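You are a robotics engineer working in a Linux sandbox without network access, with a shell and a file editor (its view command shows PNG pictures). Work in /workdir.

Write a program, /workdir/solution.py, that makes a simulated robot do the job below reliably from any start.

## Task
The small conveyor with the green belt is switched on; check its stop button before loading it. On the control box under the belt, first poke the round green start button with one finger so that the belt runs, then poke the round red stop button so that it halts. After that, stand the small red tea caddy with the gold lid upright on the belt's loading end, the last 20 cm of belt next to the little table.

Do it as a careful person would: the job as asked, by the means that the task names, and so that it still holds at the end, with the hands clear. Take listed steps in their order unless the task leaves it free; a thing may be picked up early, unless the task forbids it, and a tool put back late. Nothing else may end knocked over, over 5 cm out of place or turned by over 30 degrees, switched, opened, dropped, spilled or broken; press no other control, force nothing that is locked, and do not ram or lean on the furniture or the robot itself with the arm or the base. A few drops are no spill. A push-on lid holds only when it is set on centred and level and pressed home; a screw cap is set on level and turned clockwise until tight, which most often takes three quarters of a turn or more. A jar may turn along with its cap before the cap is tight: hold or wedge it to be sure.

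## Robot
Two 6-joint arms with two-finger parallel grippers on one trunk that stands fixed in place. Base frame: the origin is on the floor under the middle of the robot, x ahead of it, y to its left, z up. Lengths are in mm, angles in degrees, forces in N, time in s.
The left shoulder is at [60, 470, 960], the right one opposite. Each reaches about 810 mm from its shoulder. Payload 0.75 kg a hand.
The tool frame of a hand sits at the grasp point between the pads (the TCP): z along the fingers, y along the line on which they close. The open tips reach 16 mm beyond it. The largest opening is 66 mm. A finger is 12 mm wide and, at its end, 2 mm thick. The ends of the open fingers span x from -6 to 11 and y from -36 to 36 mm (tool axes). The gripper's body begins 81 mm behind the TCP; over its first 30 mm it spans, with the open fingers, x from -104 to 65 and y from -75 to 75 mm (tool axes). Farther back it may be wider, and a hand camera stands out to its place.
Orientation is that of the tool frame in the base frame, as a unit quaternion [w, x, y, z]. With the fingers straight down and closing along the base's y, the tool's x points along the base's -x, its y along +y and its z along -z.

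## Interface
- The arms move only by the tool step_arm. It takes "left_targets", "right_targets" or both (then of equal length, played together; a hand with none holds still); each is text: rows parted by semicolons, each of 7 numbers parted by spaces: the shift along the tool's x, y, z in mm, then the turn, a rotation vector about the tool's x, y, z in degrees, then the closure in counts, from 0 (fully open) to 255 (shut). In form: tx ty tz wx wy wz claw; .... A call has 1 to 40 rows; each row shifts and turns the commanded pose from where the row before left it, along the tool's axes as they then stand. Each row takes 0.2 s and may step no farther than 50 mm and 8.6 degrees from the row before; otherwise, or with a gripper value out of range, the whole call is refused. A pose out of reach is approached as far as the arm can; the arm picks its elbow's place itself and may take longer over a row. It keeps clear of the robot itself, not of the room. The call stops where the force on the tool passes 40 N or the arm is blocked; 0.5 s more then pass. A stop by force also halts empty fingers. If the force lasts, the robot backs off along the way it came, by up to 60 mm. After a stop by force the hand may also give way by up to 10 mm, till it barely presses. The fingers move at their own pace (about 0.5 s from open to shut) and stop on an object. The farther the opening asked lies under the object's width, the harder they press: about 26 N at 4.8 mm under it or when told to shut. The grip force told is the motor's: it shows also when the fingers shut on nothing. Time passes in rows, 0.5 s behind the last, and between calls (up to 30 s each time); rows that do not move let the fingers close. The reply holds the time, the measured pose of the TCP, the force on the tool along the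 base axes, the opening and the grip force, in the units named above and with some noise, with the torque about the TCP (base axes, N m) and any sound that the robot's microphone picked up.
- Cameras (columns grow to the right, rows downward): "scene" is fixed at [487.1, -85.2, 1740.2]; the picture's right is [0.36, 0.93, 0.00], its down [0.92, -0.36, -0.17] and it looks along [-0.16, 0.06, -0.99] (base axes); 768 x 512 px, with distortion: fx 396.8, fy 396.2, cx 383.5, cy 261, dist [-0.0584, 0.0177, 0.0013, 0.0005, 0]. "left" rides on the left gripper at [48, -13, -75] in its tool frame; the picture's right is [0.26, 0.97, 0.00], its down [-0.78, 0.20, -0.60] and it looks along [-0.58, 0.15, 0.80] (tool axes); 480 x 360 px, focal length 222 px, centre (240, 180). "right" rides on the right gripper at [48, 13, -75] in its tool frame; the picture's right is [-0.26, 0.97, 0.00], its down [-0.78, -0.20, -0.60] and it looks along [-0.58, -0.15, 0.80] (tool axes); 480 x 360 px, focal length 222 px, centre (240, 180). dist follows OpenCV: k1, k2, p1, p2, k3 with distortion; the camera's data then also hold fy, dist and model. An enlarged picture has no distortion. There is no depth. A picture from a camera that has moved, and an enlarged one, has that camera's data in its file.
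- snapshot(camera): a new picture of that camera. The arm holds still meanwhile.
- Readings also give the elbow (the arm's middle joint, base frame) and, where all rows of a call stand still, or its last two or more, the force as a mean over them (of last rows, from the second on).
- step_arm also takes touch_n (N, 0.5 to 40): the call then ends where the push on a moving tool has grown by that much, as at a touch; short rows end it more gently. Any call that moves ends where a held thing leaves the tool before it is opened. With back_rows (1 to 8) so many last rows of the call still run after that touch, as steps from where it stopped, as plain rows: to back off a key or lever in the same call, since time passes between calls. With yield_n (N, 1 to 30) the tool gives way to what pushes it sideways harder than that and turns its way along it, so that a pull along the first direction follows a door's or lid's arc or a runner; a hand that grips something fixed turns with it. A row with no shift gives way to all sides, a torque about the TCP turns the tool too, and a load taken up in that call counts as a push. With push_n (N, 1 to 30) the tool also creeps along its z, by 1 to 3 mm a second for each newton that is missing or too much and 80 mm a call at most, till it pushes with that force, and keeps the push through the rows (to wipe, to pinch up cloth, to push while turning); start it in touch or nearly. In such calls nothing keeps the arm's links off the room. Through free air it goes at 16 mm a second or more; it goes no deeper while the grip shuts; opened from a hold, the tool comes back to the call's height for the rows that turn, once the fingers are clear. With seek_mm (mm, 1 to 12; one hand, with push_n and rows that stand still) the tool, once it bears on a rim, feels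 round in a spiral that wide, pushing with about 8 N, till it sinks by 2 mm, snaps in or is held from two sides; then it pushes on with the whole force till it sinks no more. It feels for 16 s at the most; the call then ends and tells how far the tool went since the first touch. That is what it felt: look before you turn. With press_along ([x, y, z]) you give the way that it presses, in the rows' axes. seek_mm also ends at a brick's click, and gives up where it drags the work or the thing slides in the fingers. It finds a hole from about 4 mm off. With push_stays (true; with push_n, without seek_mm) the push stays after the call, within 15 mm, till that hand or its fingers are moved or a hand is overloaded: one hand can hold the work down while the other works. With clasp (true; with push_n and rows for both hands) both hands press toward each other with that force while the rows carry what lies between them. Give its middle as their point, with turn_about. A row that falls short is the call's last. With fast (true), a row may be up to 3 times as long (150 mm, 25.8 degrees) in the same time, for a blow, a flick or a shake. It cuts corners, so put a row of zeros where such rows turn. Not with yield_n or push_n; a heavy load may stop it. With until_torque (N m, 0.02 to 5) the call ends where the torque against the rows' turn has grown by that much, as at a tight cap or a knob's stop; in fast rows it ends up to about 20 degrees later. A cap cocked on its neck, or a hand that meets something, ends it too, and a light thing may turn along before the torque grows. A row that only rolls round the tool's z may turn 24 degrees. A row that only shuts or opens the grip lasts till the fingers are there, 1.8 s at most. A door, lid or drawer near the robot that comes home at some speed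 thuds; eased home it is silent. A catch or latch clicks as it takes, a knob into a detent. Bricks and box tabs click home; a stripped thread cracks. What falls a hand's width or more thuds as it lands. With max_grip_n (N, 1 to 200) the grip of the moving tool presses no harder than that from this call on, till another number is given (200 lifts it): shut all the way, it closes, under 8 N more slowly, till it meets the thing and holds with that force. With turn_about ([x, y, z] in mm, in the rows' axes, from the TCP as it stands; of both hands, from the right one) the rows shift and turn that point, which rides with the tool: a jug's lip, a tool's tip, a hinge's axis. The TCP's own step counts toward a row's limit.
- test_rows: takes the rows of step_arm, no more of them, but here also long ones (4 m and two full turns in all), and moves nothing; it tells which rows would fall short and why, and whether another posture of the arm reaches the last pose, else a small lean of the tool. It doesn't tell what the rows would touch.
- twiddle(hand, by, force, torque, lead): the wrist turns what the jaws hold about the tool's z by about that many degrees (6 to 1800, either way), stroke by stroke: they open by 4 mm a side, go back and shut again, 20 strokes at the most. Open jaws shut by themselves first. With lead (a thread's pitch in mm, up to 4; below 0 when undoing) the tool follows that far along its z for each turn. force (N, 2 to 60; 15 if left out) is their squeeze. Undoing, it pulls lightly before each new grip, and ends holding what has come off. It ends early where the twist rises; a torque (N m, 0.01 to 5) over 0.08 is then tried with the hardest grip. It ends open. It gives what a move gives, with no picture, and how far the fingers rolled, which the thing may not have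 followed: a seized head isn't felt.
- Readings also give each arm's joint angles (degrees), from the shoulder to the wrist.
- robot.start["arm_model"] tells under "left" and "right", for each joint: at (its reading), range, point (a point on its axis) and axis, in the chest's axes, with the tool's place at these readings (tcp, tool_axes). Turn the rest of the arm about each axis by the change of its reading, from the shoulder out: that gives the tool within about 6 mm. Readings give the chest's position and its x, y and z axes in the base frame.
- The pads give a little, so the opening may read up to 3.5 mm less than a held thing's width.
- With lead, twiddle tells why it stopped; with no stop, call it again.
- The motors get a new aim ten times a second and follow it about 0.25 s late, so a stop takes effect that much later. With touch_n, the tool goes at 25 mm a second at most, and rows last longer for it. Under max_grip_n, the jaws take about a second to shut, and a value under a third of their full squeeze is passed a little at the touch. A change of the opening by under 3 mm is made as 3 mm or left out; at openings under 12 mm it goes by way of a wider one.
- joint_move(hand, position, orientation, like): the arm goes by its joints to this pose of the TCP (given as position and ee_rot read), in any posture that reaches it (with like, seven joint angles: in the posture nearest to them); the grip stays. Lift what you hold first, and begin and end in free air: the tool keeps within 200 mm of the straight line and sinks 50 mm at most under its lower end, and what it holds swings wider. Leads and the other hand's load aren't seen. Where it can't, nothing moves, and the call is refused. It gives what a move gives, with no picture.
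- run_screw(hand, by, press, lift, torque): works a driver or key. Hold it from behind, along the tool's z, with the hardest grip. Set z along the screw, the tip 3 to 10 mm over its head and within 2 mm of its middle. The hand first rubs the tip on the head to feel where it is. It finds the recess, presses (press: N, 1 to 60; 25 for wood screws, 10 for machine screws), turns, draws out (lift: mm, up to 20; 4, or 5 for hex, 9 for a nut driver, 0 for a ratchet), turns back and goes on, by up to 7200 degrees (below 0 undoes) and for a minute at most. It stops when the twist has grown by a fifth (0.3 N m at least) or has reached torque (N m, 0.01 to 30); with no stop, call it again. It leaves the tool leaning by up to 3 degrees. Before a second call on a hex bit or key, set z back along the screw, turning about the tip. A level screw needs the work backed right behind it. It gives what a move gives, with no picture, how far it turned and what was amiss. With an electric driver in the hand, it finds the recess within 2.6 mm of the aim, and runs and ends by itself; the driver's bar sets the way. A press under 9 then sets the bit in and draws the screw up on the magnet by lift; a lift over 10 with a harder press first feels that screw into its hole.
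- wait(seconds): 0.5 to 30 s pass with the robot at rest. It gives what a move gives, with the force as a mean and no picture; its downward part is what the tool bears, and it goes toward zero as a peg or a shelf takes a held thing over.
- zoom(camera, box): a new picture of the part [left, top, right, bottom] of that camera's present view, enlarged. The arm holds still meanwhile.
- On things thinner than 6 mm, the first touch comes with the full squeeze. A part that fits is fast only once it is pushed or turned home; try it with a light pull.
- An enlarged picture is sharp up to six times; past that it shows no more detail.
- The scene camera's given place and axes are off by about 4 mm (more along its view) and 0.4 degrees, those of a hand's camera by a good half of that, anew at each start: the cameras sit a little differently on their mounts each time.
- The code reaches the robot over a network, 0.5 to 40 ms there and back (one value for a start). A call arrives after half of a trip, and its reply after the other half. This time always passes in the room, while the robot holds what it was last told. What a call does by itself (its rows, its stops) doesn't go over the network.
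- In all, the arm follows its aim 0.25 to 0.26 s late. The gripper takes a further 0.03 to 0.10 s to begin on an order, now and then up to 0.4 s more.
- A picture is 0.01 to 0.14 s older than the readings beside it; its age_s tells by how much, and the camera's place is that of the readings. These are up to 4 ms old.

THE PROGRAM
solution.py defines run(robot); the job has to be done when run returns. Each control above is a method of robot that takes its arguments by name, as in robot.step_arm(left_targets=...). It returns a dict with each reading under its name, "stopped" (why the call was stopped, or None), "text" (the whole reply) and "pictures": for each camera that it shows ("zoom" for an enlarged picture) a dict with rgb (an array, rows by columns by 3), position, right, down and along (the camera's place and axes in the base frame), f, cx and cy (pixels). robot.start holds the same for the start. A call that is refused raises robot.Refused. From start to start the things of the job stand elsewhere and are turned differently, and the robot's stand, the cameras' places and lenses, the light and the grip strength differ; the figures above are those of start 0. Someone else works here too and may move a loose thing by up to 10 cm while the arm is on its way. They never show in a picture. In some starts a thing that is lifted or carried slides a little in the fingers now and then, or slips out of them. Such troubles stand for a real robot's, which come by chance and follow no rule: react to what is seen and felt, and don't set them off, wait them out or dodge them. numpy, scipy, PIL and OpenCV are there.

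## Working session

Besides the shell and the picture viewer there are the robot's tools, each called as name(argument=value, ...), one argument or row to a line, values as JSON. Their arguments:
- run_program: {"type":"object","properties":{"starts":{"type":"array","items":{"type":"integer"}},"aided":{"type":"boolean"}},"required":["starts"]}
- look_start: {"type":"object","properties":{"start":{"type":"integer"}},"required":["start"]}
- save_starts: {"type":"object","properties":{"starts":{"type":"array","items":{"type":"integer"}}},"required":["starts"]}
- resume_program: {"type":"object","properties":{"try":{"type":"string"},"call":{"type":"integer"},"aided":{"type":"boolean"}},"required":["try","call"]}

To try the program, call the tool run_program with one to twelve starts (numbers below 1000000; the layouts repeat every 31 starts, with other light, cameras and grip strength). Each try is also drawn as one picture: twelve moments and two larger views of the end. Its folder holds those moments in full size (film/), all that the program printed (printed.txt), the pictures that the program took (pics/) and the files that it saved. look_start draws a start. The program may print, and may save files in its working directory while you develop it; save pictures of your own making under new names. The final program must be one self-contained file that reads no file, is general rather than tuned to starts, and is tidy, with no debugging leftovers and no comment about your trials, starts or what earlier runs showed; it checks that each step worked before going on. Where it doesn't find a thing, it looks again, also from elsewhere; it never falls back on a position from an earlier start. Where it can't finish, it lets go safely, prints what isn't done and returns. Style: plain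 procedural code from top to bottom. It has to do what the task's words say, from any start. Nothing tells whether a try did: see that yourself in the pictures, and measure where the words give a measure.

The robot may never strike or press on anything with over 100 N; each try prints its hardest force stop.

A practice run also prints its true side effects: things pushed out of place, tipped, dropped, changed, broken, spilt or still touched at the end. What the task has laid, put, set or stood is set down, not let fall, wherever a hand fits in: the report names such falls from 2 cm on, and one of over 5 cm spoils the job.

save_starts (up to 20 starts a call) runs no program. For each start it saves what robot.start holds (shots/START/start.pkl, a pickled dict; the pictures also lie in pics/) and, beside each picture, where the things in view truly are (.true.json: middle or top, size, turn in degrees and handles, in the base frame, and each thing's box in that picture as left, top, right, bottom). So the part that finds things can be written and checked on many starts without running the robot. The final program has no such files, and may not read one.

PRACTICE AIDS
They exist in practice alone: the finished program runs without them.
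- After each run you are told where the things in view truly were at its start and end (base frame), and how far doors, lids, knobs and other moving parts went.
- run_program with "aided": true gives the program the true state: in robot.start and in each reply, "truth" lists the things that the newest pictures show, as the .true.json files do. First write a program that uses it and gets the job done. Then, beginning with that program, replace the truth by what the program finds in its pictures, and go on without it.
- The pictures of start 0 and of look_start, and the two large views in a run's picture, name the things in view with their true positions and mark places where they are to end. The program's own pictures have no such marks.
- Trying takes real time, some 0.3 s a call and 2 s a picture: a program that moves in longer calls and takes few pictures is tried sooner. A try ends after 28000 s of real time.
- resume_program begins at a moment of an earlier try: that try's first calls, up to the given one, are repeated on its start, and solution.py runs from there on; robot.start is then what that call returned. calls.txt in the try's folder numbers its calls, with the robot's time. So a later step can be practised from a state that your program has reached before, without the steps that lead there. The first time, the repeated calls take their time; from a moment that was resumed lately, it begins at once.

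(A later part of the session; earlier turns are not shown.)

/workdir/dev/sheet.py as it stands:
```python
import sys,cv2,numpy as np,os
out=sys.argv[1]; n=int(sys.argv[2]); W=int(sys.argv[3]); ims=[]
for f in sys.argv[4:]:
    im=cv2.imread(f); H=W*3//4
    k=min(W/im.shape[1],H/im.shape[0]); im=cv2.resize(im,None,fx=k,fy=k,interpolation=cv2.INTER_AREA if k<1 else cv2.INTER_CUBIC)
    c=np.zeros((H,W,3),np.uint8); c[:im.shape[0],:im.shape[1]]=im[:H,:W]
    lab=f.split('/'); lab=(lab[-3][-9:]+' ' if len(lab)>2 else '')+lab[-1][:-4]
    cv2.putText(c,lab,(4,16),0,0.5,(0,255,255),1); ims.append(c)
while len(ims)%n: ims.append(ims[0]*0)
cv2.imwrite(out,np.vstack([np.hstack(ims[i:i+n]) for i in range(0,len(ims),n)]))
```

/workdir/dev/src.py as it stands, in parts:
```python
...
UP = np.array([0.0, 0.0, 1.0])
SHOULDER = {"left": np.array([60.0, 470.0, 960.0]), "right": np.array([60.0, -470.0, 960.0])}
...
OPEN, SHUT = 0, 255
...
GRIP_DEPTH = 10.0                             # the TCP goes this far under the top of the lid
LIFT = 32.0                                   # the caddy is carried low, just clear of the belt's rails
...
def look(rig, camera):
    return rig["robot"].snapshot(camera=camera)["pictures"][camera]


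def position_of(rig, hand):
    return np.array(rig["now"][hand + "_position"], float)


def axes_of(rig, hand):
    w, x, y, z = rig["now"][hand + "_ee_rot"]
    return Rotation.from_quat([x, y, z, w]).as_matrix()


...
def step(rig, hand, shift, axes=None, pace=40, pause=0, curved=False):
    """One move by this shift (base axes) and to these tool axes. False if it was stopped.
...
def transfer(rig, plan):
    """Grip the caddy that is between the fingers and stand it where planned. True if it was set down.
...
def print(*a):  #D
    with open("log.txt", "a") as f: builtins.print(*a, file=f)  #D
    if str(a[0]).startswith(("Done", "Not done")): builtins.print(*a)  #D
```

```bash
cd /workdir && grep -v '#D$' dev/src.py > solution.py && python3 -m py_compile solution.py && tail -25 solution.py && grep -n "VERBOSE\|trace\|open(" solution.py; awk 'length > 120 {print FILENAME": "FNR": "length}' solution.py; python3 - <<'E'
import ast,collections
src=open('/workdir/solution.py').read()
t=ast.parse(src)
defs=[n.name for n in t.body if isinstance(n,ast.FunctionDef)]
consts=[]
for n in t.body:
    if isinstance(n,ast.Assign):
        for x in ast.walk(n.targets[0]):
            if isinstance(x,ast.Name): consts.append(x.id)
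loads=collections.Counter(x.id for x in ast.walk(t) if isinstance(x,ast.Name) and isinstance(x.ctx,ast.Load))
print('unused top', [d for d in defs+consts if loads[d]==0])
import builtins
for f in t.body:
    if isinstance(f,ast.FunctionDef):
        st={x.id for x in ast.walk(f) if isinstance(x,ast.Name) and isinstance(x.ctx,ast.Store)}|{a.arg for g in ast.walk(f) if isinstance(g,(ast.FunctionDef,ast.Lambda)) for a in g.args.args}|{g.name for g in ast.walk(f) if isinstance(g,ast.FunctionDef) and g is not f}
        ld={x.id for x in ast.walk(f) if isinstance(x,ast.Name) and isinstance(x.ctx,ast.Load)}
        un=st-ld-{'_'}
        und=ld-st-set(defs)-set(consts)-set(dir(builtins))-{'np','cv2','least_squares','Rotation'}
        if un or und: print(f.name,'unused',un,'undefined',und)
E
rm -rf __pycache__; wc -l solution.py
```

```text
        if not caddy or np.linalg.norm((caddy[0] - top)[:2]) > (45 if times_doubted(doubts, top) else 30):
            doubts.append(top)
        elif close_in(rig, plan["hand"], caddy, plan["axes"]):
            standing = transfer(rig, plan)
    return "the caddy could not be stood on the loading end"


def run(robot):
    rig = {"robot": robot, "now": robot.start, "claw": {"left": OPEN, "right": OPEN}}
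    rig["axes"] = {hand: axes_of(rig, hand) for hand in SHOULDER}
    scene = survey(rig)
    if not scene:
        print("Not done: the belt was not found, so the buttons are not checked and the caddy is not loaded.")
        return
    trouble = test_buttons(rig, scene["belt"])
    leave_panel(rig, scene["belt"])
    if trouble:
        park(rig, "right")
        print(f"Not done: {trouble}, so the caddy is not loaded.")
        return
    trouble = load_caddy(rig)
    if trouble:
        print(f"Not done: the buttons are checked, but {trouble}.")
    else:
        print("Done: the belt ran and stopped, and the red caddy stands on its loading end.")
unused top ['run']
826 solution.py
```

run_program(
  starts=[310,311,312,313,314,315,316,317,318,319,320,321],
  aided=false,
)

```text
start 310: the program ran to its end; ended at 152 s after 162 calls; force stops 0; side effects: none; picture: runs/016_start310/film.png
truly, at the start (base frame, mm): date coder start button middle [418.0, -150.0, 708.0], slid to -0.0 (shut 0.0, open 5.0); date coder stop button middle [418.0, -200.0, 708.0], slid to -0.0 (shut 0.0, open 5.0); small tea caddy middle [381.0, 247.0, 818.0], turned 142.0 degrees; date coder infeed top [620.0, -120.0, 800.0], turned -90.0 degrees; date coder power switch middle [413.0, -80.0, 700.0], turned to 90.0 degrees (shut 0.0, open 90.0); ink cartridge middle [430.0, -660.0, 832.0], turned -90.0 degrees
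truly, at the end (base frame, mm): date coder start button middle [418.0, -150.0, 708.0], slid to -0.0 (shut 0.0, open 5.0); date coder stop button middle [418.0, -200.0, 708.0], slid to -0.0 (shut 0.0, open 5.0); small tea caddy middle [634.0, -80.0, 818.0], turned 103.0 degrees; date coder infeed top [620.0, -120.0, 800.0], turned -90.0 degrees; small tea caddy middle [440.0, 457.0, 818.0], turned 90.0 degrees; ink cartridge middle [430.0, -660.0, 832.0], turned -90.0 degrees; packed tea box middle [680.0, 555.0, 830.0], turned 177.0 degrees; packed tea box middle [680.0, 440.0, 830.0], turned -177.0 degrees
truly, parts that move: date coder start button slides from 0 (shut) to 5 (open) mm: -0 at the start, -0 to 5 on the way, -0 at the end; date coder stop button slides from 0 (shut) to 5 (open) mm: -0 at the start, -0 to 5 on the way, -0 at the end; date coder power switch turns from 0 (shut) to 90 (open) degrees: 90 at the start, 90 to 90 on the way, 90 at the end
Done: the belt ran and stopped, and the red caddy stands on its loading end.

start 311: the program ran to its end; ended at 95 s after 98 calls; force stops 0; side effects: none; picture: runs/016_start311/film.png
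truly, at the start (base frame, mm): date coder start button middle [419.0, -150.0, 708.0], slid to -0.0 (shut 0.0, open 5.0); date coder stop button middle [419.0, -200.0, 708.0], slid to -0.0 (shut 0.0, open 5.0); small tea caddy middle [343.0, 179.0, 818.0], turned -6.0 degrees; date coder infeed top [620.0, -120.0, 800.0], turned -90.0 degrees; date coder power switch middle [413.0, -80.0, 700.0], turned to 90.0 degrees (shut 0.0, open 90.0); small tea caddy middle [347.0, 350.0, 818.0], turned 90.0 degrees; packed tea box middle [680.0, 210.0, 830.0], turned -177.0 degrees
truly, at the end (base frame, mm): date coder start button middle [419.0, -150.0, 708.0], slid to -0.0 (shut 0.0, open 5.0); date coder stop button middle [419.0, -200.0, 708.0], slid to -0.0 (shut 0.0, open 5.0); small tea caddy middle [632.0, -87.0, 818.0], turned -35.0 degrees; date coder infeed top [620.0, -120.0, 800.0], turned -90.0 degrees; small tea caddy middle [347.0, 350.0, 818.0], turned 90.0 degrees; ink cartridge middle [430.0, -660.0, 832.0], turned -90.0 degrees; packed tea box middle [680.0, 555.0, 830.0], turned 177.0 degrees; packed tea box middle [680.0, 440.0, 830.0], turned -177.0 degrees
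truly, parts that move: date coder start button slides from 0 (shut) to 5 (open) mm: -0 at the start, -0 to 5 on the way, -0 at the end; date coder stop button slides from 0 (shut) to 5 (open) mm: -0 at the start, -0 to 5 on the way, -0 at the end; date coder power switch turns from 0 (shut) to 90 (open) degrees: 90 at the start, 90 to 90 on the way, 90 at the end
Done: the belt ran and stopped, and the red caddy stands on its loading end.

start 312: the program ran to its end; ended at 96 s after 99 calls; force stops 0; side effects: none; picture: runs/016_start312/film.png
truly, at the start (base frame, mm): date coder start button middle [418.0, -200.0, 708.0], slid to -0.0 (shut 0.0, open 5.0); date coder stop button middle [418.0, -250.0, 708.0], slid to -0.0 (shut 0.0, open 5.0); small tea caddy middle [396.0, 119.0, 818.0], turned -82.0 degrees; date coder infeed top [620.0, -170.0, 800.0], turned -90.0 degrees; date coder power switch middle [413.0, -130.0, 700.0], turned to 90.0 degrees (shut 0.0, open 90.0); small tea caddy middle [545.0, 300.0, 818.0], turned 90.0 degrees; packed tea box middle [680.0, 160.0, 830.0], turned -177.0 degrees; packed tea box middle [680.0, 275.0, 830.0], turned -180.0 degrees
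truly, at the end (base frame, mm): date coder start button middle [418.0, -200.0, 708.0], slid to -0.0 (shut 0.0, open 5.0); date coder stop button middle [418.0, -250.0, 708.0], slid to -0.0 (shut 0.0, open 5.0); small tea caddy middle [635.0, -136.0, 818.0], turned -113.0 degrees; date coder infeed top [620.0, -170.0, 800.0], turned -90.0 degrees; ink cartridge middle [430.0, -710.0, 832.0], turned -90.0 degrees; small tea caddy middle [545.0, 300.0, 818.0], turned 90.0 degrees; packed tea box middle [680.0, 505.0, 830.0], turned 177.0 degrees
truly, parts that move: date coder start button slides from 0 (shut) to 5 (open) mm: -0 at the start, -0 to 5 on the way, -0 at the end; date coder stop button slides from 0 (shut) to 5 (open) mm: -0 at the start, -0 to 5 on the way, -0 at the end; date coder power switch turns from 0 (shut) to 90 (open) degrees: 90 at the start, 90 to 90 on the way, 90 at the end
Done: the belt ran and stopped, and the red caddy stands on its loading end.

start 313: the program ran to its end; ended at 152 s after 150 calls; force stops 0; side effects: caddy on the floor; caddy was dropped, not set down; picture: runs/016_start313/film.png
truly, at the start (base frame, mm): date coder start button middle [418.0, -200.0, 708.0], slid to -0.0 (shut 0.0, open 5.0); date coder stop button middle [418.0, -250.0, 708.0], slid to -0.0 (shut 0.0, open 5.0); small tea caddy middle [563.0, 253.0, 818.0], turned -50.0 degrees; date coder infeed top [620.0, -170.0, 800.0], turned -90.0 degrees; date coder power switch middle [413.0, -130.0, 700.0], turned to 90.0 degrees (shut 0.0, open 90.0); packed tea box middle [680.0, 160.0, 830.0], turned -177.0 degrees; small tea caddy middle [440.0, 395.0, 818.0], turned 90.0 degrees; packed tea box middle [680.0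, 275.0, 830.0], turned -180.0 degrees
truly, at the end (base frame, mm): date coder start button middle [418.0, -200.0, 708.0], slid to -0.0 (shut 0.0, open 5.0); date coder stop button middle [418.0, -250.0, 708.0], slid to -0.0 (shut 0.0, open 5.0); small tea caddy middle [552.0, -189.0, 18.0], turned -80.0 degrees; date coder infeed top [620.0, -170.0, 800.0], turned -90.0 degrees; ink cartridge middle [430.0, -710.0, 832.0], turned -90.0 degrees; packed tea box middle [680.0, 505.0, 830.0], turned 177.0 degrees
truly, parts that move: date coder start button slides from 0 (shut) to 5 (open) mm: -0 at the start, -0 to 5 on the way, -0 at the end; date coder stop button slides from 0 (shut) to 5 (open) mm: -0 at the start, -0 to 5 on the way, -0 at the end; date coder power switch turns from 0 (shut) to 90 (open) degrees: 90 at the start, 90 to 90 on the way, 90 at the end
Not done: the buttons are checked, but the red caddy was not found standing on the table or the belt.

start 314: the program ran to its end; ended at 137 s after 145 calls; force stops 0; side effects: none; picture: runs/016_start314/film.png
truly, at the start (base frame, mm): date coder start button middle [418.0, -200.0, 708.0], slid to -0.0 (shut 0.0, open 5.0); date coder stop button middle [418.0, -250.0, 708.0], slid to -0.0 (shut 0.0, open 5.0); small tea caddy middle [418.0, 198.0, 818.0], turned -126.0 degrees; date coder infeed top [620.0, -170.0, 800.0], turned -90.0 degrees; small tea caddy middle [387.0, 300.0, 818.0], turned 90.0 degrees; ink cartridge middle [430.0, -710.0, 832.0], turned -90.0 degrees; date coder power switch middle [413.0, -130.0, 700.0], turned to 90.0 degrees (shut 0.0, open 90.0); packed tea box middle [680.0, 160.0, 830.0], turned -177.0 degrees; packed tea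 box middle [680.0, 275.0, 830.0], turned -180.0 degrees
truly, at the end (base frame, mm): date coder start button middle [418.0, -200.0, 708.0], slid to -0.0 (shut 0.0, open 5.0); date coder stop button middle [418.0, -250.0, 708.0], slid to -0.0 (shut 0.0, open 5.0); small tea caddy middle [638.0, -146.0, 818.0], turned -162.0 degrees; date coder infeed top [620.0, -170.0, 800.0], turned -90.0 degrees; small tea caddy middle [387.0, 300.0, 818.0], turned 90.0 degrees; ink cartridge middle [430.0, -710.0, 832.0], turned -90.0 degrees
truly, parts that move: date coder start button slides from 0 (shut) to 5 (open) mm: -0 at the start, -0 to 5 on the way, -0 at the end; date coder stop button slides from 0 (shut) to 5 (open) mm: -0 at the start, -0 to 5 on the way, -0 at the end; date coder power switch turns from 0 (shut) to 90 (open) degrees: 90 at the start, 90 to 90 on the way, 90 at the end
Done: the belt ran and stopped, and the red caddy stands on its loading end.

start 315: the program ran to its end; ended at 180 s after 184 calls; force stops 0; side effects: none; picture: runs/016_start315/film.png
truly, at the start (base frame, mm): date coder start button middle [468.0, -150.0, 708.0], slid to -0.0 (shut 0.0, open 5.0); date coder stop button middle [468.0, -200.0, 708.0], slid to -0.0 (shut 0.0, open 5.0); small tea caddy middle [508.0, 221.0, 818.0], turned -73.0 degrees; date coder infeed top [670.0, -120.0, 800.0], turned -90.0 degrees; date coder power switch middle [463.0, -80.0, 700.0], turned to 90.0 degrees (shut 0.0, open 90.0); packed tea box middle [730.0, 210.0, 830.0], turned -177.0 degrees
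truly, at the end (base frame, mm): date coder start button middle [468.0, -150.0, 708.0], slid to -0.0 (shut 0.0, open 5.0); date coder stop button middle [468.0, -200.0, 708.0], slid to -0.0 (shut 0.0, open 5.0); small tea caddy middle [650.0, -82.0, 818.0], turned -121.0 degrees; date coder infeed top [670.0, -120.0, 800.0], turned -90.0 degrees; small tea caddy middle [490.0, 494.0, 818.0], turned 90.0 degrees; ink cartridge middle [480.0, -660.0, 832.0], turned -90.0 degrees
truly, parts that move: date coder start button slides from 0 (shut) to 5 (open) mm: -0 at the start, -0 to 5 on the way, -0 at the end; date coder stop button slides from 0 (shut) to 5 (open) mm: -0 at the start, -0 to 5 on the way, -0 at the end; date coder power switch turns from 0 (shut) to 90 (open) degrees: 90 at the start, 90 to 90 on the way, 90 at the end
Done: the belt ran and stopped, and the red caddy stands on its loading end.

start 316: the program ran to its end; ended at 105 s after 111 calls; force stops 0; side effects: none; picture: runs/016_start316/film.png
truly, at the start (base frame, mm): date coder start button middle [418.0, -200.0, 708.0], slid to -0.0 (shut 0.0, open 5.0); date coder stop button middle [418.0, -250.0, 708.0], slid to -0.0 (shut 0.0, open 5.0); small tea caddy middle [389.0, 99.0, 818.0], turned 130.0 degrees; date coder infeed top [620.0, -170.0, 800.0], turned -90.0 degrees; date coder power switch middle [413.0, -130.0, 700.0], turned to 90.0 degrees (shut 0.0, open 90.0); packed tea box middle [680.0, 160.0, 830.0], turned -177.0 degrees; small tea caddy middle [551.0, 300.0, 818.0], turned 90.0 degrees; ink cartridge middle [430.0, -710.0, 832.0], turned -90.0 degrees
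truly, at the end (base frame, mm): date coder start button middle [418.0, -200.0, 708.0], slid to -0.0 (shut 0.0, open 5.0); date coder stop button middle [418.0, -250.0, 708.0], slid to -0.0 (shut 0.0, open 5.0); small tea caddy middle [628.0, -131.0, 818.0], turned 101.0 degrees; date coder infeed top [620.0, -170.0, 800.0], turned -90.0 degrees; ink cartridge middle [430.0, -710.0, 832.0], turned -90.0 degrees; small tea caddy middle [551.0, 300.0, 818.0], turned 90.0 degrees; packed tea box middle [680.0, 505.0, 830.0], turned 177.0 degrees
truly, parts that move: date coder start button slides from 0 (shut) to 5 (open) mm: -0 at the start, -0 to 5 on the way, -0 at the end; date coder stop button slides from 0 (shut) to 5 (open) mm: -0 at the start, -0 to 5 on the way, -0 at the end; date coder power switch turns from 0 (shut) to 90 (open) degrees: 90 at the start, 90 to 90 on the way, 90 at the end
Done: the belt ran and stopped, and the red caddy stands on its loading end.

start 317: the program ran to its end; ended at 140 s after 142 calls; force stops 0; side effects: none; picture: runs/016_start317/film.png
truly, at the start (base frame, mm): date coder start button middle [418.0, -200.0, 708.0], slid to -0.0 (shut 0.0, open 5.0); date coder stop button middle [418.0, -250.0, 708.0], slid to -0.0 (shut 0.0, open 5.0); small tea caddy middle [565.0, 171.0, 818.0], turned -114.0 degrees; date coder infeed top [620.0, -170.0, 800.0], turned -90.0 degrees; date coder power switch middle [413.0, -130.0, 700.0], turned to 90.0 degrees (shut 0.0, open 90.0); small tea caddy middle [491.0, 300.0, 818.0], turned 90.0 degrees; packed tea box middle [680.0, 160.0, 830.0], turned -177.0 degrees; packed tea box middle [680.0, 275.0, 830.0], turned -180.0 degrees
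truly, at the end (base frame, mm): date coder start button middle [418.0, -200.0, 708.0], slid to -0.0 (shut 0.0, open 5.0); date coder stop button middle [418.0, -250.0, 708.0], slid to -0.0 (shut 0.0, open 5.0); small tea caddy middle [641.0, -141.0, 818.0], turned -156.0 degrees; date coder infeed top [620.0, -170.0, 800.0], turned -90.0 degrees; ink cartridge middle [430.0, -710.0, 832.0], turned -90.0 degrees; small tea caddy middle [491.0, 300.0, 818.0], turned 90.0 degrees; packed tea box middle [680.0, 505.0, 830.0], turned 177.0 degrees
truly, parts that move: date coder start button slides from 0 (shut) to 5 (open) mm: -0 at the start, -0 to 5 on the way, -0 at the end; date coder stop button slides from 0 (shut) to 5 (open) mm: -0 at the start, -0 to 5 on the way, -0 at the end; date coder power switch turns from 0 (shut) to 90 (open) degrees: 90 at the start, 90 to 90 on the way, 90 at the end
Done: the belt ran and stopped, and the red caddy stands on its loading end.

start 318: the program ran to its end; ended at 145 s after 143 calls; force stops 0; side effects: caddy tipped; caddy on the floor; caddy was dropped, not set down; small tea caddy was let fall 82 cm into its place; picture: runs/016_start318/film.png
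truly, at the start (base frame, mm): date coder start button middle [418.0, -200.0, 708.0], slid to -0.0 (shut 0.0, open 5.0); date coder stop button middle [418.0, -250.0, 708.0], slid to -0.0 (shut 0.0, open 5.0); small tea caddy middle [563.0, 248.0, 818.0], turned 24.0 degrees; date coder infeed top [620.0, -170.0, 800.0], turned -90.0 degrees; date coder power switch middle [413.0, -130.0, 700.0], turned to 90.0 degrees (shut 0.0, open 90.0)
truly, at the end (base frame, mm): date coder start button middle [418.0, -200.0, 708.0], slid to -0.0 (shut 0.0, open 5.0); date coder stop button middle [418.0, -250.0, 708.0], slid to -0.0 (shut 0.0, open 5.0); small tea caddy middle [655.0, 10.0, 24.0], turned -92.0 degrees; date coder infeed top [620.0, -170.0, 800.0], turned -90.0 degrees; small tea caddy middle [440.0, 424.0, 818.0], turned 90.0 degrees; ink cartridge middle [430.0, -710.0, 832.0], turned -90.0 degrees; packed tea box middle [680.0, 505.0, 830.0], turned 177.0 degrees
truly, parts that move: date coder start button slides from 0 (shut) to 5 (open) mm: -0 at the start, -0 to 5 on the way, -0 at the end; date coder stop button slides from 0 (shut) to 5 (open) mm: -0 at the start, -0 to 5 on the way, -0 at the end; date coder power switch turns from 0 (shut) to 90 (open) degrees: 90 at the start, 90 to 90 on the way, 90 at the end
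Not done: the buttons are checked, but the red caddy was not found standing on the table or the belt.

start 319: the program ran to its end; ended at 166 s after 181 calls; force stops 0; side effects: none; picture: runs/016_start319/film.png
truly, at the start (base frame, mm): date coder start button middle [418.0, -200.0, 708.0], slid to -0.0 (shut 0.0, open 5.0); date coder stop button middle [418.0, -250.0, 708.0], slid to -0.0 (shut 0.0, open 5.0); small tea caddy middle [478.0, 355.0, 818.0], turned -129.0 degrees; date coder infeed top [620.0, -170.0, 800.0], turned -90.0 degrees; date coder power switch middle [413.0, -130.0, 700.0], turned to 90.0 degrees (shut 0.0, open 90.0); ink cartridge middle [430.0, -710.0, 832.0], turned -90.0 degrees
truly, at the end (base frame, mm): date coder start button middle [418.0, -200.0, 708.0], slid to -0.0 (shut 0.0, open 5.0); date coder stop button middle [418.0, -250.0, 708.0], slid to -0.0 (shut 0.0, open 5.0); small tea caddy middle [628.0, -143.0, 818.0], turned -177.0 degrees; date coder infeed top [620.0, -170.0, 800.0], turned -90.0 degrees; small tea caddy middle [440.0, 448.0, 818.0], turned 90.0 degrees; ink cartridge middle [430.0, -710.0, 832.0], turned -90.0 degrees; packed tea box middle [680.0, 505.0, 830.0], turned 177.0 degrees
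truly, parts that move: date coder start button slides from 0 (shut) to 5 (open) mm: -0 at the start, -0 to 5 on the way, -0 at the end; date coder stop button slides from 0 (shut) to 5 (open) mm: -0 at the start, -0 to 5 on the way, -0 at the end; date coder power switch turns from 0 (shut) to 90 (open) degrees: 90 at the start, 90 to 90 on the way, 90 at the end
Done: the belt ran and stopped, and the red caddy stands on its loading end.

start 320: the program ran to its end; ended at 111 s after 113 calls; force stops 0; side effects: none; picture: runs/016_start320/film.png
truly, at the start (base frame, mm): date coder start button middle [418.0, -200.0, 708.0], slid to -0.0 (shut 0.0, open 5.0); date coder stop button middle [418.0, -250.0, 708.0], slid to -0.0 (shut 0.0, open 5.0); small tea caddy middle [394.0, 112.0, 818.0], turned 173.0 degrees; date coder infeed top [620.0, -170.0, 800.0], turned -90.0 degrees; date coder power switch middle [413.0, -130.0, 700.0], turned to 90.0 degrees (shut 0.0, open 90.0); small tea caddy middle [344.0, 300.0, 818.0], turned 90.0 degrees; packed tea box middle [680.0, 160.0, 830.0], turned -177.0 degrees
truly, at the end (base frame, mm): date coder start button middle [418.0, -200.0, 708.0], slid to -0.0 (shut 0.0, open 5.0); date coder stop button middle [418.0, -250.0, 708.0], slid to -0.0 (shut 0.0, open 5.0); small tea caddy middle [640.0, -133.0, 818.0], turned 151.0 degrees; date coder infeed top [620.0, -170.0, 800.0], turned -90.0 degrees; small tea caddy middle [344.0, 300.0, 818.0], turned 90.0 degrees; packed tea box middle [680.0, 505.0, 830.0], turned 177.0 degrees
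truly, parts that move: date coder start button slides from 0 (shut) to 5 (open) mm: -0 at the start, -0 to 5 on the way, -0 at the end; date coder stop button slides from 0 (shut) to 5 (open) mm: -0 at the start, -0 to 5 on the way, -0 at the end; date coder power switch turns from 0 (shut) to 90 (open) degrees: 90 at the start, 90 to 90 on the way, 90 at the end
Done: the belt ran and stopped, and the red caddy stands on its loading end.

start 321: the program ran to its end; ended at 144 s after 146 calls; force stops 0; side effects: none; picture: runs/016_start321/film.png
truly, at the start (base frame, mm): date coder start button middle [468.0, -150.0, 708.0], slid to -0.0 (shut 0.0, open 5.0); date coder stop button middle [468.0, -200.0, 708.0], slid to -0.0 (shut 0.0, open 5.0); small tea caddy middle [390.0, 246.0, 818.0], turned 69.0 degrees; date coder infeed top [670.0, -120.0, 800.0], turned -90.0 degrees; date coder power switch middle [463.0, -80.0, 700.0], turned to 90.0 degrees (shut 0.0, open 90.0); small tea caddy middle [490.0, 407.0, 818.0], turned 90.0 degrees; packed tea box middle [730.0, 210.0, 830.0], turned -177.0 degrees
truly, at the end (base frame, mm): date coder start button middle [468.0, -150.0, 708.0], slid to -0.0 (shut 0.0, open 5.0); date coder stop button middle [468.0, -200.0, 708.0], slid to -0.0 (shut 0.0, open 5.0); small tea caddy middle [662.0, -85.0, 818.0], turned 29.0 degrees; date coder infeed top [670.0, -120.0, 800.0], turned -90.0 degrees; small tea caddy middle [490.0, 407.0, 818.0], turned 90.0 degrees; ink cartridge middle [480.0, -660.0, 832.0], turned -90.0 degrees
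truly, parts that move: date coder start button slides from 0 (shut) to 5 (open) mm: -0 at the start, -0 to 5 on the way, -0 at the end; date coder stop button slides from 0 (shut) to 5 (open) mm: -0 at the start, -0 to 5 on the way, -0 at the end; date coder power switch turns from 0 (shut) to 90 (open) degrees: 90 at the start, 90 to 90 on the way, 90 at the end
Done: the belt ran and stopped, and the red caddy stands on its loading end.
```

View /workdir/runs/016_start313/film.png

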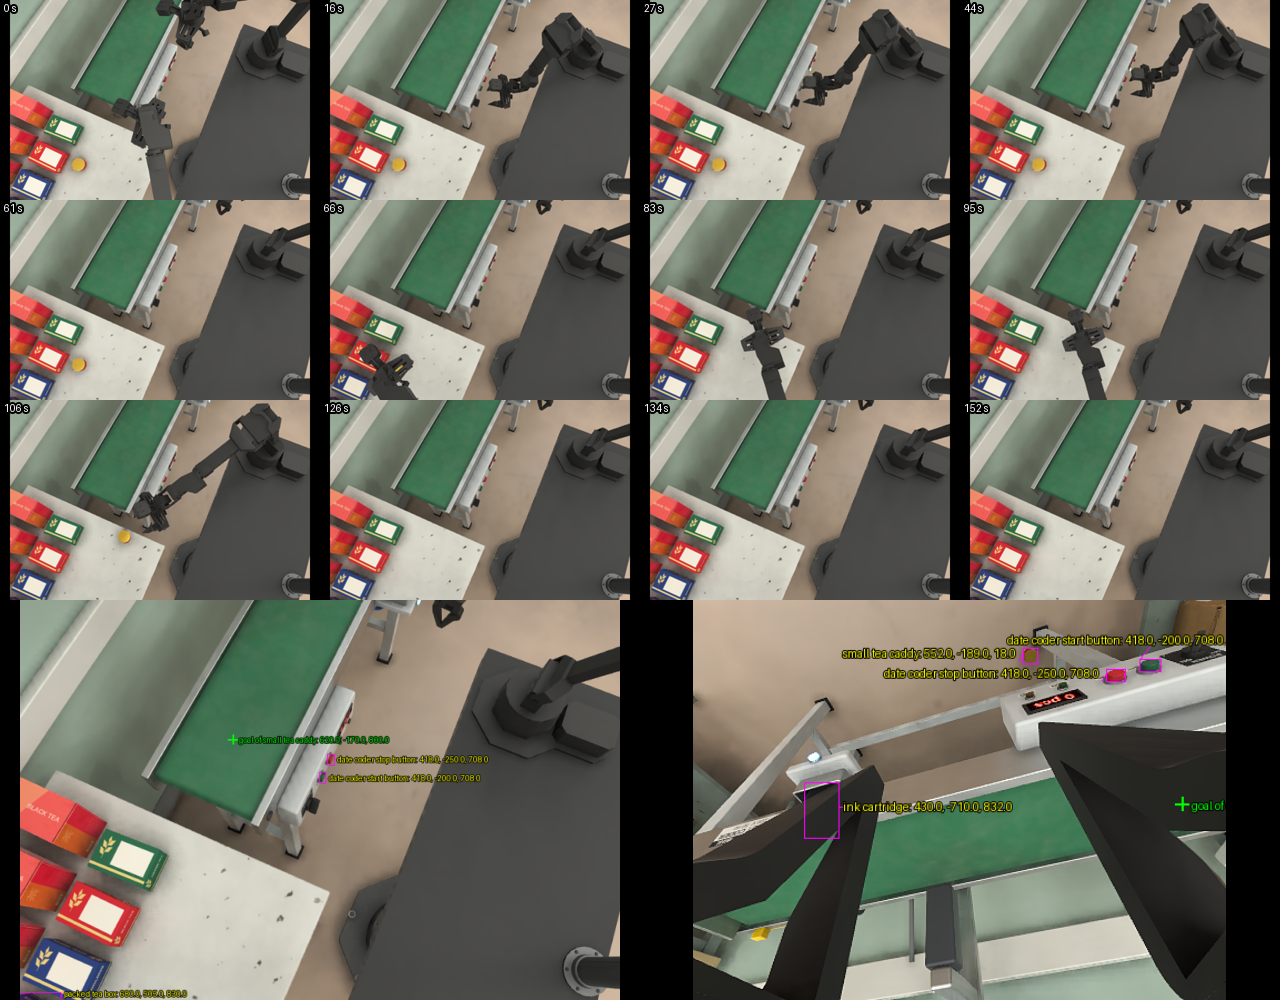

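```bash
cd /workdir && ls runs/016_start313 runs/016_start313/pics | head -100; tail -50 runs/016_start313/calls.txt | cut -c1-260
```

```text
runs/016_start313:
calls.txt
film
film.png
pics
printed.txt
solution.py

runs/016_start313/pics:
000_left.json
000_left.png
000_right.json
000_right.png
000_scene.json
000_scene.png
003_scene.json
003_scene.png
006_right.json
006_right.png
009_right.json
009_right.png
012_right.json
012_right.png
014_right.json
014_right.png
035_right.json
035_right.png
039_right.json
039_right.png
041_right.json
041_right.png
067_right.json
067_right.png
071_scene.json
071_scene.png
072_zoom.json
072_zoom.png
075_left.json
075_left.png
078_left.json
078_left.png
080_left.json
080_left.png
082_left.json
082_left.png
084_left.json
084_left.png
090_left.json
090_left.png
093_left.json
093_left.png
118_scene.json
118_scene.png
119_zoom.json
119_zoom.png
122_right.json
122_right.png
125_right.json
125_right.png
127_right.json
127_right.png
129_right.json
129_right.png
131_right.json
131_right.png
137_right.json
137_right.png
140_right.json
140_right.png
148_scene.json
148_scene.png
150_left.json
150_left.png
153_left.json
153_left.png
157_left.json
157_left.png
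159_left.json
159_left.png
164_left.json
164_left.png
167_left.json
167_left.png
170_right.json
170_right.png
173_right.json
173_right.png
101 100.2 s snapshot
102 100.5 s zoom
103 104.0 s step_arm
104 104.8 s step_arm
105 104.8 s snapshot
106 106.0 s step_arm
107 106.0 s snapshot
108 107.0 s step_arm
109 107.1 s snapshot
110 108.1 s step_arm
111 108.1 s snapshot
112 109.2 s step_arm
113 109.2 s snapshot
114 110.2 s step_arm
115 111.1 s step_arm
116 112.1 s step_arm
117 113.4 s step_arm
118 113.4 s snapshot
119 114.6 s step_arm
120 115.8 s step_arm
121 115.8 s snapshot
122 118.5 s step_arm
123 120.0 s step_arm
124 121.3 s step_arm
125 122.3 s step_arm
126 125.6 s step_arm
127 125.7 s snapshot
128 129.3 s step_arm
129 129.3 s snapshot
130 130.1 s step_arm
131 130.9 s step_arm
132 130.9 s snapshot
133 133.9 s step_arm
134 136.2 s step_arm
135 136.3 s snapshot
136 137.1 s step_arm
137 137.1 s snapshot
138 139.3 s step_arm
139 141.1 s step_arm
140 141.8 s step_arm
141 141.9 s snapshot
142 142.7 s step_arm
143 143.4 s step_arm
144 143.5 s snapshot
145 145.3 s step_arm
146 148.0 s step_arm
147 148.0 s snapshot
148 148.8 s step_arm
149 148.9 s snapshot
150 151.7 s step_arm
```

```bash
cd /workdir && tail -45 runs/016_start318/calls.txt | cut -c1-260
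```

```text
99 99.7 s step_arm
100 100.4 s step_arm
101 100.4 s snapshot
102 101.8 s step_arm
103 101.9 s snapshot
104 102.9 s step_arm
105 102.9 s snapshot
106 103.9 s step_arm
107 103.9 s snapshot
108 105.0 s step_arm
109 105.0 s snapshot
110 106.0 s step_arm
111 106.9 s step_arm
112 107.9 s step_arm
113 109.2 s step_arm
114 109.2 s snapshot
115 110.4 s step_arm
116 111.5 s step_arm
117 111.6 s snapshot
118 114.1 s step_arm
119 116.5 s step_arm
120 117.8 s step_arm
121 118.8 s step_arm
122 122.1 s step_arm
123 122.1 s snapshot
124 125.6 s step_arm
125 125.6 s snapshot
126 126.4 s step_arm
127 126.4 s snapshot
128 129.4 s step_arm
129 131.7 s step_arm
130 131.8 s snapshot
131 132.6 s step_arm
132 132.6 s snapshot
133 134.9 s step_arm
134 136.7 s step_arm
135 136.7 s snapshot
136 137.6 s step_arm
137 137.6 s snapshot
138 139.2 s step_arm
139 141.7 s step_arm
140 141.7 s snapshot
141 142.5 s step_arm
142 142.5 s snapshot
143 145.3 s step_arm
```

```bash
cd /workdir && ls runs/016_start318/pics | grep png | tr '\n' ' '; python3 dev/sheet.py /tmp/drop.png 2 640 runs/016_start313/pics/137_right.png runs/016_start313/pics/140_right.png $(ls runs/016_start318/pics/1[2-3]*_right.png | tail -2)
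```

```text
000_left.png 000_right.png 000_scene.png 003_scene.png 006_right.png 009_right.png 012_right.png 015_right.png 033_right.png 036_right.png 038_right.png 058_right.png 062_scene.png 063_zoom.png 066_left.png 069_left.png 071_left.png 073_left.png 075_left.png 081_left.png 084_left.png 112_scene.png 113_zoom.png 116_right.png 119_right.png 121_right.png 123_right.png 125_right.png 131_right.png 134_right.png 142_scene.png 144_left.png 146_left.png 150_left.png 152_left.png 156_left.png 158_left.png 161_right.png 163_right.png 
```

View /tmp/drop.png

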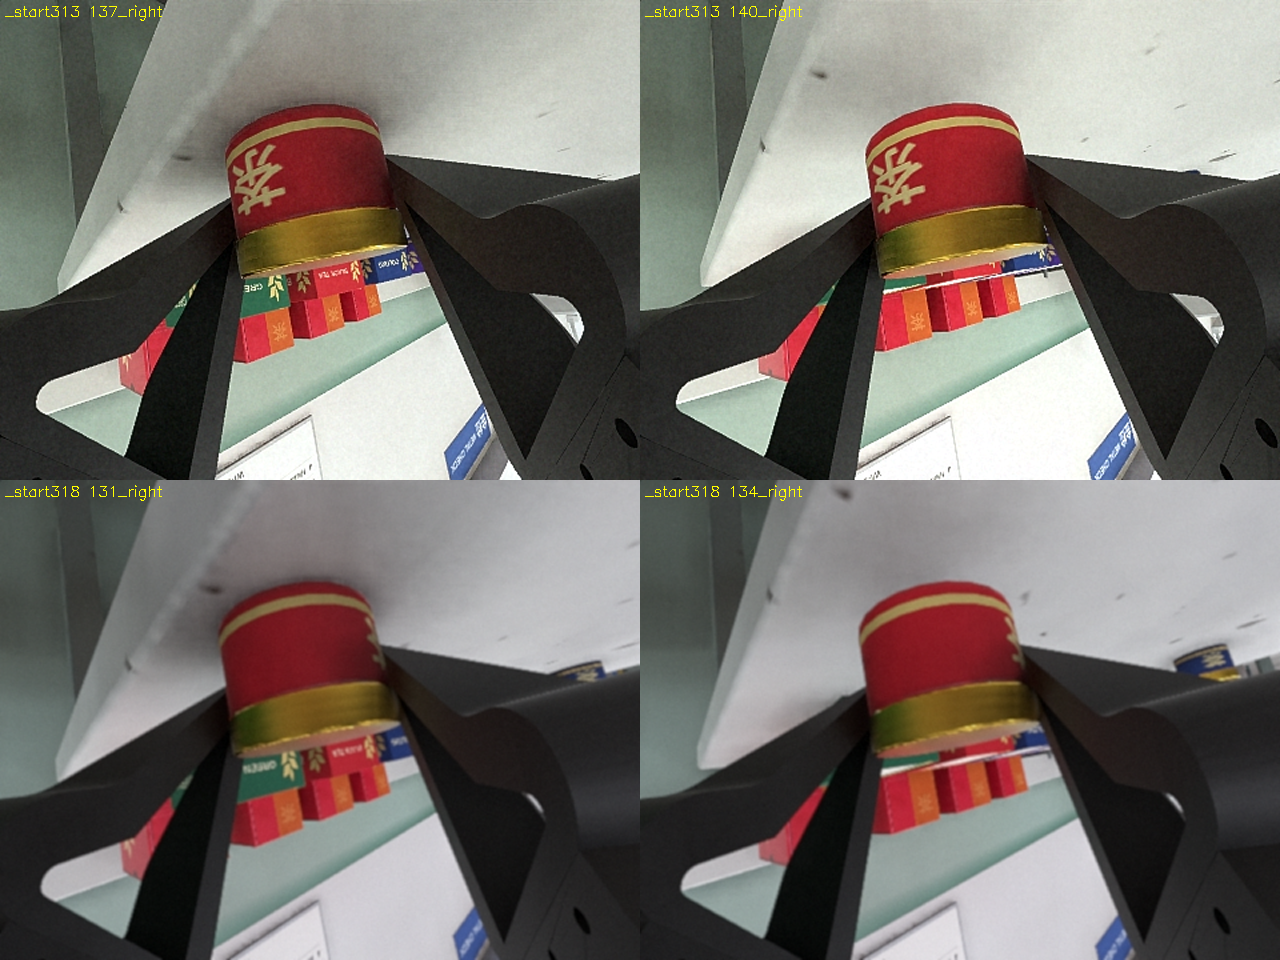

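```bash
cd /workdir && cp solution.py dev/final_016.py && cat > solution.py <<'E'
def run(robot):
    print(robot.start["text"])
    print([ (t["name"], t["centre"], t.get("tilt")) for t in robot.start.get("truth", []) if "caddy" in t["name"]])
E
```

```text
(no output)
```

resume_program(
  try="016_start313",
  call=122,
)

```text
start 313: the program ran to its end; ended at 118 s after 0 calls; force stops 0; side effects: caddy on the floor; caddy was dropped, not set down; picture: runs/017_start313/film.png
truly, at the start (base frame, mm): date coder start button middle [418.0, -200.0, 708.0], slid to -0.0 (shut 0.0, open 5.0); date coder stop button middle [418.0, -250.0, 708.0], slid to -0.0 (shut 0.0, open 5.0); small tea caddy middle [563.0, 253.0, 818.0], turned -50.0 degrees; date coder infeed top [620.0, -170.0, 800.0], turned -90.0 degrees; date coder power switch middle [413.0, -130.0, 700.0], turned to 90.0 degrees (shut 0.0, open 90.0); packed tea box middle [680.0, 160.0, 830.0], turned -177.0 degrees; small tea caddy middle [440.0, 395.0, 818.0], turned 90.0 degrees; packed tea box middle [680.0, 275.0, 830.0], turned -180.0 degrees
truly, at the end (base frame, mm): date coder start button middle [418.0, -200.0, 708.0], slid to -0.0 (shut 0.0, open 5.0); date coder stop button middle [418.0, -250.0, 708.0], slid to -0.0 (shut 0.0, open 5.0); small tea caddy middle [552.0, -189.0, 18.0], turned -80.0 degrees; packed tea box middle [680.0, 160.0, 830.0], turned -177.0 degrees; date coder power switch middle [413.0, -130.0, 700.0], turned to 90.0 degrees (shut 0.0, open 90.0); small tea caddy middle [440.0, 395.0, 818.0], turned 90.0 degrees; tea box middle [850.0, 150.0, 867.0], turned 180.0 degrees; packed tea box middle [680.0, 275.0, 830.0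], turned -180.0 degrees; tea box middle [850.0, 270.0, 867.0], turned -179.0 degrees; packed tea box middle [680.0, 505.0, 830.0], turned 177.0 degrees
truly, parts that move: date coder start button slides from 0 (shut) to 5 (open) mm: -0 at the start, -0 to 5 on the way, -0 at the end; date coder stop button slides from 0 (shut) to 5 (open) mm: -0 at the start, -0 to 5 on the way, -0 at the end; date coder power switch turns from 0 (shut) to 90 (open) degrees: 90 at the start, 90 to 90 on the way, 90 at the end
time: 118.5
left_position: [291.9, 521.1, 1043.0]
left_ee_rot: [0.039, 0.001, 0.999, -0.013]
left_wrist_force: [-1.6, -0.6, -1.6]
left_torque: [-0.02, -0.28, -0.02]
left_grip_width: 66.0
left_finger_force: 0.0
left_joint angles: [-14.6, -25.6, 0.0, 118.3, 2.6, 83.4, -15.1]
left_elbow: [-13.2, 450.9, 1255.9]
right_position: [594.6, -69.6, 866.0]
right_ee_rot: [0.367, -0.292, 0.876, 0.112]
right_wrist_force: [-5.7, -4.4, -1.8]
right_torque: [0.2, -0.3, 0.03]
right_grip_width: 0.0
right_finger_force: 18.4
right_joint angles: [37.2, 44.7, 0.0, 69.8, -3.7, 20.5, 3.3]
right_elbow: [262.0, -316.9, 1130.9]
right joints allow a turn about the tool's z of: [170.0, -180.0]
chest position: [-0.0, 0.1, 960.0]
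chest axes: [[1.0, 0.0, 0.0], [0.0, 1.0, 0.0], [0.0, 0.0, 1.0]]
heard: thud
stopped in row 8 (right hand): the held thing left the tool; the commanded pose is now the measured one
[]
```

resume_program(
  try="016_start318",
  call=118,
)

```text
start 318: the program ran to its end; ended at 114 s after 0 calls; force stops 0; side effects: caddy tipped; caddy on the floor; caddy was dropped, not set down; small tea caddy was let fall 82 cm into its place; picture: runs/018_start318/film.png
truly, at the start (base frame, mm): date coder start button middle [418.0, -200.0, 708.0], slid to -0.0 (shut 0.0, open 5.0); date coder stop button middle [418.0, -250.0, 708.0], slid to -0.0 (shut 0.0, open 5.0); small tea caddy middle [563.0, 248.0, 818.0], turned 24.0 degrees; date coder infeed top [620.0, -170.0, 800.0], turned -90.0 degrees; date coder power switch middle [413.0, -130.0, 700.0], turned to 90.0 degrees (shut 0.0, open 90.0)
truly, at the end (base frame, mm): date coder start button middle [418.0, -200.0, 708.0], slid to -0.0 (shut 0.0, open 5.0); date coder stop button middle [418.0, -250.0, 708.0], slid to -0.0 (shut 0.0, open 5.0); small tea caddy middle [655.0, 8.0, 24.0], turned -92.0 degrees; packed tea box middle [680.0, 160.0, 830.0], turned -177.0 degrees; date coder power switch middle [413.0, -130.0, 700.0], turned to 90.0 degrees (shut 0.0, open 90.0); small tea caddy middle [440.0, 424.0, 818.0], turned 90.0 degrees; tea box middle [850.0, 150.0, 867.0], turned 180.0 degrees; packed tea box middle [680.0, 275.0, 830.0], turned -180.0 degrees; tea box middle [850.0, 270.0, 867.0], turned -179.0 degrees; packed tea box middle [680.0, 505.0, 830.0], turned 177.0 degrees
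truly, parts that move: date coder start button slides from 0 (shut) to 5 (open) mm: -0 at the start, -0 to 5 on the way, -0 at the end; date coder stop button slides from 0 (shut) to 5 (open) mm: -0 at the start, -0 to 5 on the way, -0 at the end; date coder power switch turns from 0 (shut) to 90 (open) degrees: 90 at the start, 90 to 90 on the way, 90 at the end
time: 114.1
left_position: [293.1, 520.8, 1044.8]
left_ee_rot: [0.04, 0.002, 0.999, -0.012]
left_wrist_force: [-0.7, -0.7, -0.9]
left_torque: [-0.07, -0.19, 0.01]
left_grip_width: 66.0
left_finger_force: 0.1
left_joint angles: [-14.4, -25.5, 0.0, 117.9, 2.5, 83.6, -15.0]
left_elbow: [-13.1, 451.0, 1256.2]
right_position: [591.2, -52.7, 863.3]
right_ee_rot: [0.346, -0.295, 0.882, 0.125]
right_wrist_force: [8.6, 8.3, 1.0]
right_torque: [-0.33, 0.28, 0.04]
right_grip_width: 0.0
right_finger_force: 23.0
right_joint angles: [38.1, 47.1, 0.0, 64.8, 0.4, 25.0, 0.7]
right_elbow: [265.0, -309.2, 1120.9]
right joints allow a turn about the tool's z of: [170.0, -170.0]
chest position: [-0.2, -0.0, 960.0]
chest axes: [[1.0, 0.0, 0.0], [0.0, 1.0, 0.0], [0.0, 0.0, 1.0]]
heard: thud
stopped in row 7 (right hand): the held thing left the tool; the commanded pose is now the measured one
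[]
```

```bash
cd /workdir && cat > dev/probe_depth.py <<'E'
import sys
lower, goal = float(sys.argv[1]), sys.argv[2]
src = open('/workdir/dev/src.py').read()
src = src.replace("def run(robot):", "def run_all(robot):")
src += f'''
def run(robot):
    rig = {{"robot": robot, "now": robot.start, "claw": {{"left": OPEN, "right": OPEN}}}}
    rig["axes"] = {{hand: axes_of(rig, hand) for hand in SHOULDER}}
    hand = "right"
    here = position_of(rig, hand)
    if {lower}:
        for _ in range(3):
            step(rig, hand, here - {lower} * UP - position_of(rig, hand), pace=12)
    top = position_of(rig, hand) + GRIP_DEPTH * UP
    print("ok", transfer(rig, dict(hand=hand, top=top, goal=np.array({goal}), lift=LIFT)))
    look(rig, hand)
'''
open('/workdir/solution.py', 'w').write(src)
E
python3 dev/probe_depth.py 11 "[630,-140,836.]"
```

```text
(no output)
```

resume_program(
  try="016_start313",
  call=116,
  aided=true,
)

```text
start 313: the program ran to its end; ended at 123 s after 12 calls; force stops 0; side effects: none; picture: runs/019_start313/film.png
truly, at the start (base frame, mm): date coder start button middle [418.0, -200.0, 708.0], slid to -0.0 (shut 0.0, open 5.0); date coder stop button middle [418.0, -250.0, 708.0], slid to -0.0 (shut 0.0, open 5.0); small tea caddy middle [563.0, 253.0, 818.0], turned -50.0 degrees; date coder infeed top [620.0, -170.0, 800.0], turned -90.0 degrees; date coder power switch middle [413.0, -130.0, 700.0], turned to 90.0 degrees (shut 0.0, open 90.0); packed tea box middle [680.0, 160.0, 830.0], turned -177.0 degrees; small tea caddy middle [440.0, 395.0, 818.0], turned 90.0 degrees; packed tea box middle [680.0, 275.0, 830.0], turned -180.0 degrees
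truly, at the end (base frame, mm): date coder start button middle [418.0, -200.0, 708.0], slid to -0.0 (shut 0.0, open 5.0); date coder stop button middle [418.0, -250.0, 708.0], slid to -0.0 (shut 0.0, open 5.0); small tea caddy middle [568.0, -52.0, 818.0], turned -83.0 degrees; packed tea box middle [680.0, 160.0, 830.0], turned -177.0 degrees; date coder power switch middle [413.0, -130.0, 700.0], turned to 90.0 degrees (shut 0.0, open 90.0); small tea caddy middle [440.0, 395.0, 818.0], turned 90.0 degrees; tea box middle [850.0, 150.0, 867.0], turned 180.0 degrees; packed tea box middle [680.0, 275.0, 830.0], turned -180.0 degrees; tea box middle [850.0, 270.0, 867.0], turned -179.0 degrees; packed tea box middle [680.0, 505.0, 830.0], turned 177.0 degrees
truly, parts that move: date coder start button slides from 0 (shut) to 5 (open) mm: -0 at the start, -0 to 5 on the way, -0 at the end; date coder stop button slides from 0 (shut) to 5 (open) mm: -0 at the start, -0 to 5 on the way, -0 at the end; date coder power switch turns from 0 (shut) to 90 (open) degrees: 90 at the start, 90 to 90 on the way, 90 at the end
```

resume_program(
  try="016_start318",
  call=112,
  aided=true,
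)

```text
start 318: the program ran to its end; ended at 119 s after 12 calls; force stops 0; side effects: caddy on the floor; caddy was dropped, not set down; picture: runs/020_start318/film.png
truly, at the start (base frame, mm): date coder start button middle [418.0, -200.0, 708.0], slid to -0.0 (shut 0.0, open 5.0); date coder stop button middle [418.0, -250.0, 708.0], slid to -0.0 (shut 0.0, open 5.0); small tea caddy middle [563.0, 248.0, 818.0], turned 24.0 degrees; date coder infeed top [620.0, -170.0, 800.0], turned -90.0 degrees; date coder power switch middle [413.0, -130.0, 700.0], turned to 90.0 degrees (shut 0.0, open 90.0)
truly, at the end (base frame, mm): date coder start button middle [418.0, -200.0, 708.0], slid to -0.0 (shut 0.0, open 5.0); date coder stop button middle [418.0, -250.0, 708.0], slid to -0.0 (shut 0.0, open 5.0); small tea caddy middle [587.0, 208.0, 18.0], turned -71.0 degrees; packed tea box middle [680.0, 160.0, 830.0], turned -177.0 degrees; date coder power switch middle [413.0, -130.0, 700.0], turned to 90.0 degrees (shut 0.0, open 90.0); small tea caddy middle [440.0, 424.0, 818.0], turned 90.0 degrees; tea box middle [850.0, 150.0, 867.0], turned 180.0 degrees; packed tea box middle [680.0, 275.0, 830.0], turned -180.0 degrees; tea box middle [850.0, 270.0, 867.0], turned -179.0 degrees; packed tea box middle [680.0, 505.0, 830.0], turned 177.0 degrees
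truly, parts that move: date coder start button slides from 0 (shut) to 5 (open) mm: -0 at the start, -0 to 5 on the way, -0 at the end; date coder stop button slides from 0 (shut) to 5 (open) mm: -0 at the start, -0 to 5 on the way, -0 at the end; date coder power switch turns from 0 (shut) to 90 (open) degrees: 90 at the start, 90 to 90 on the way, 90 at the end
```

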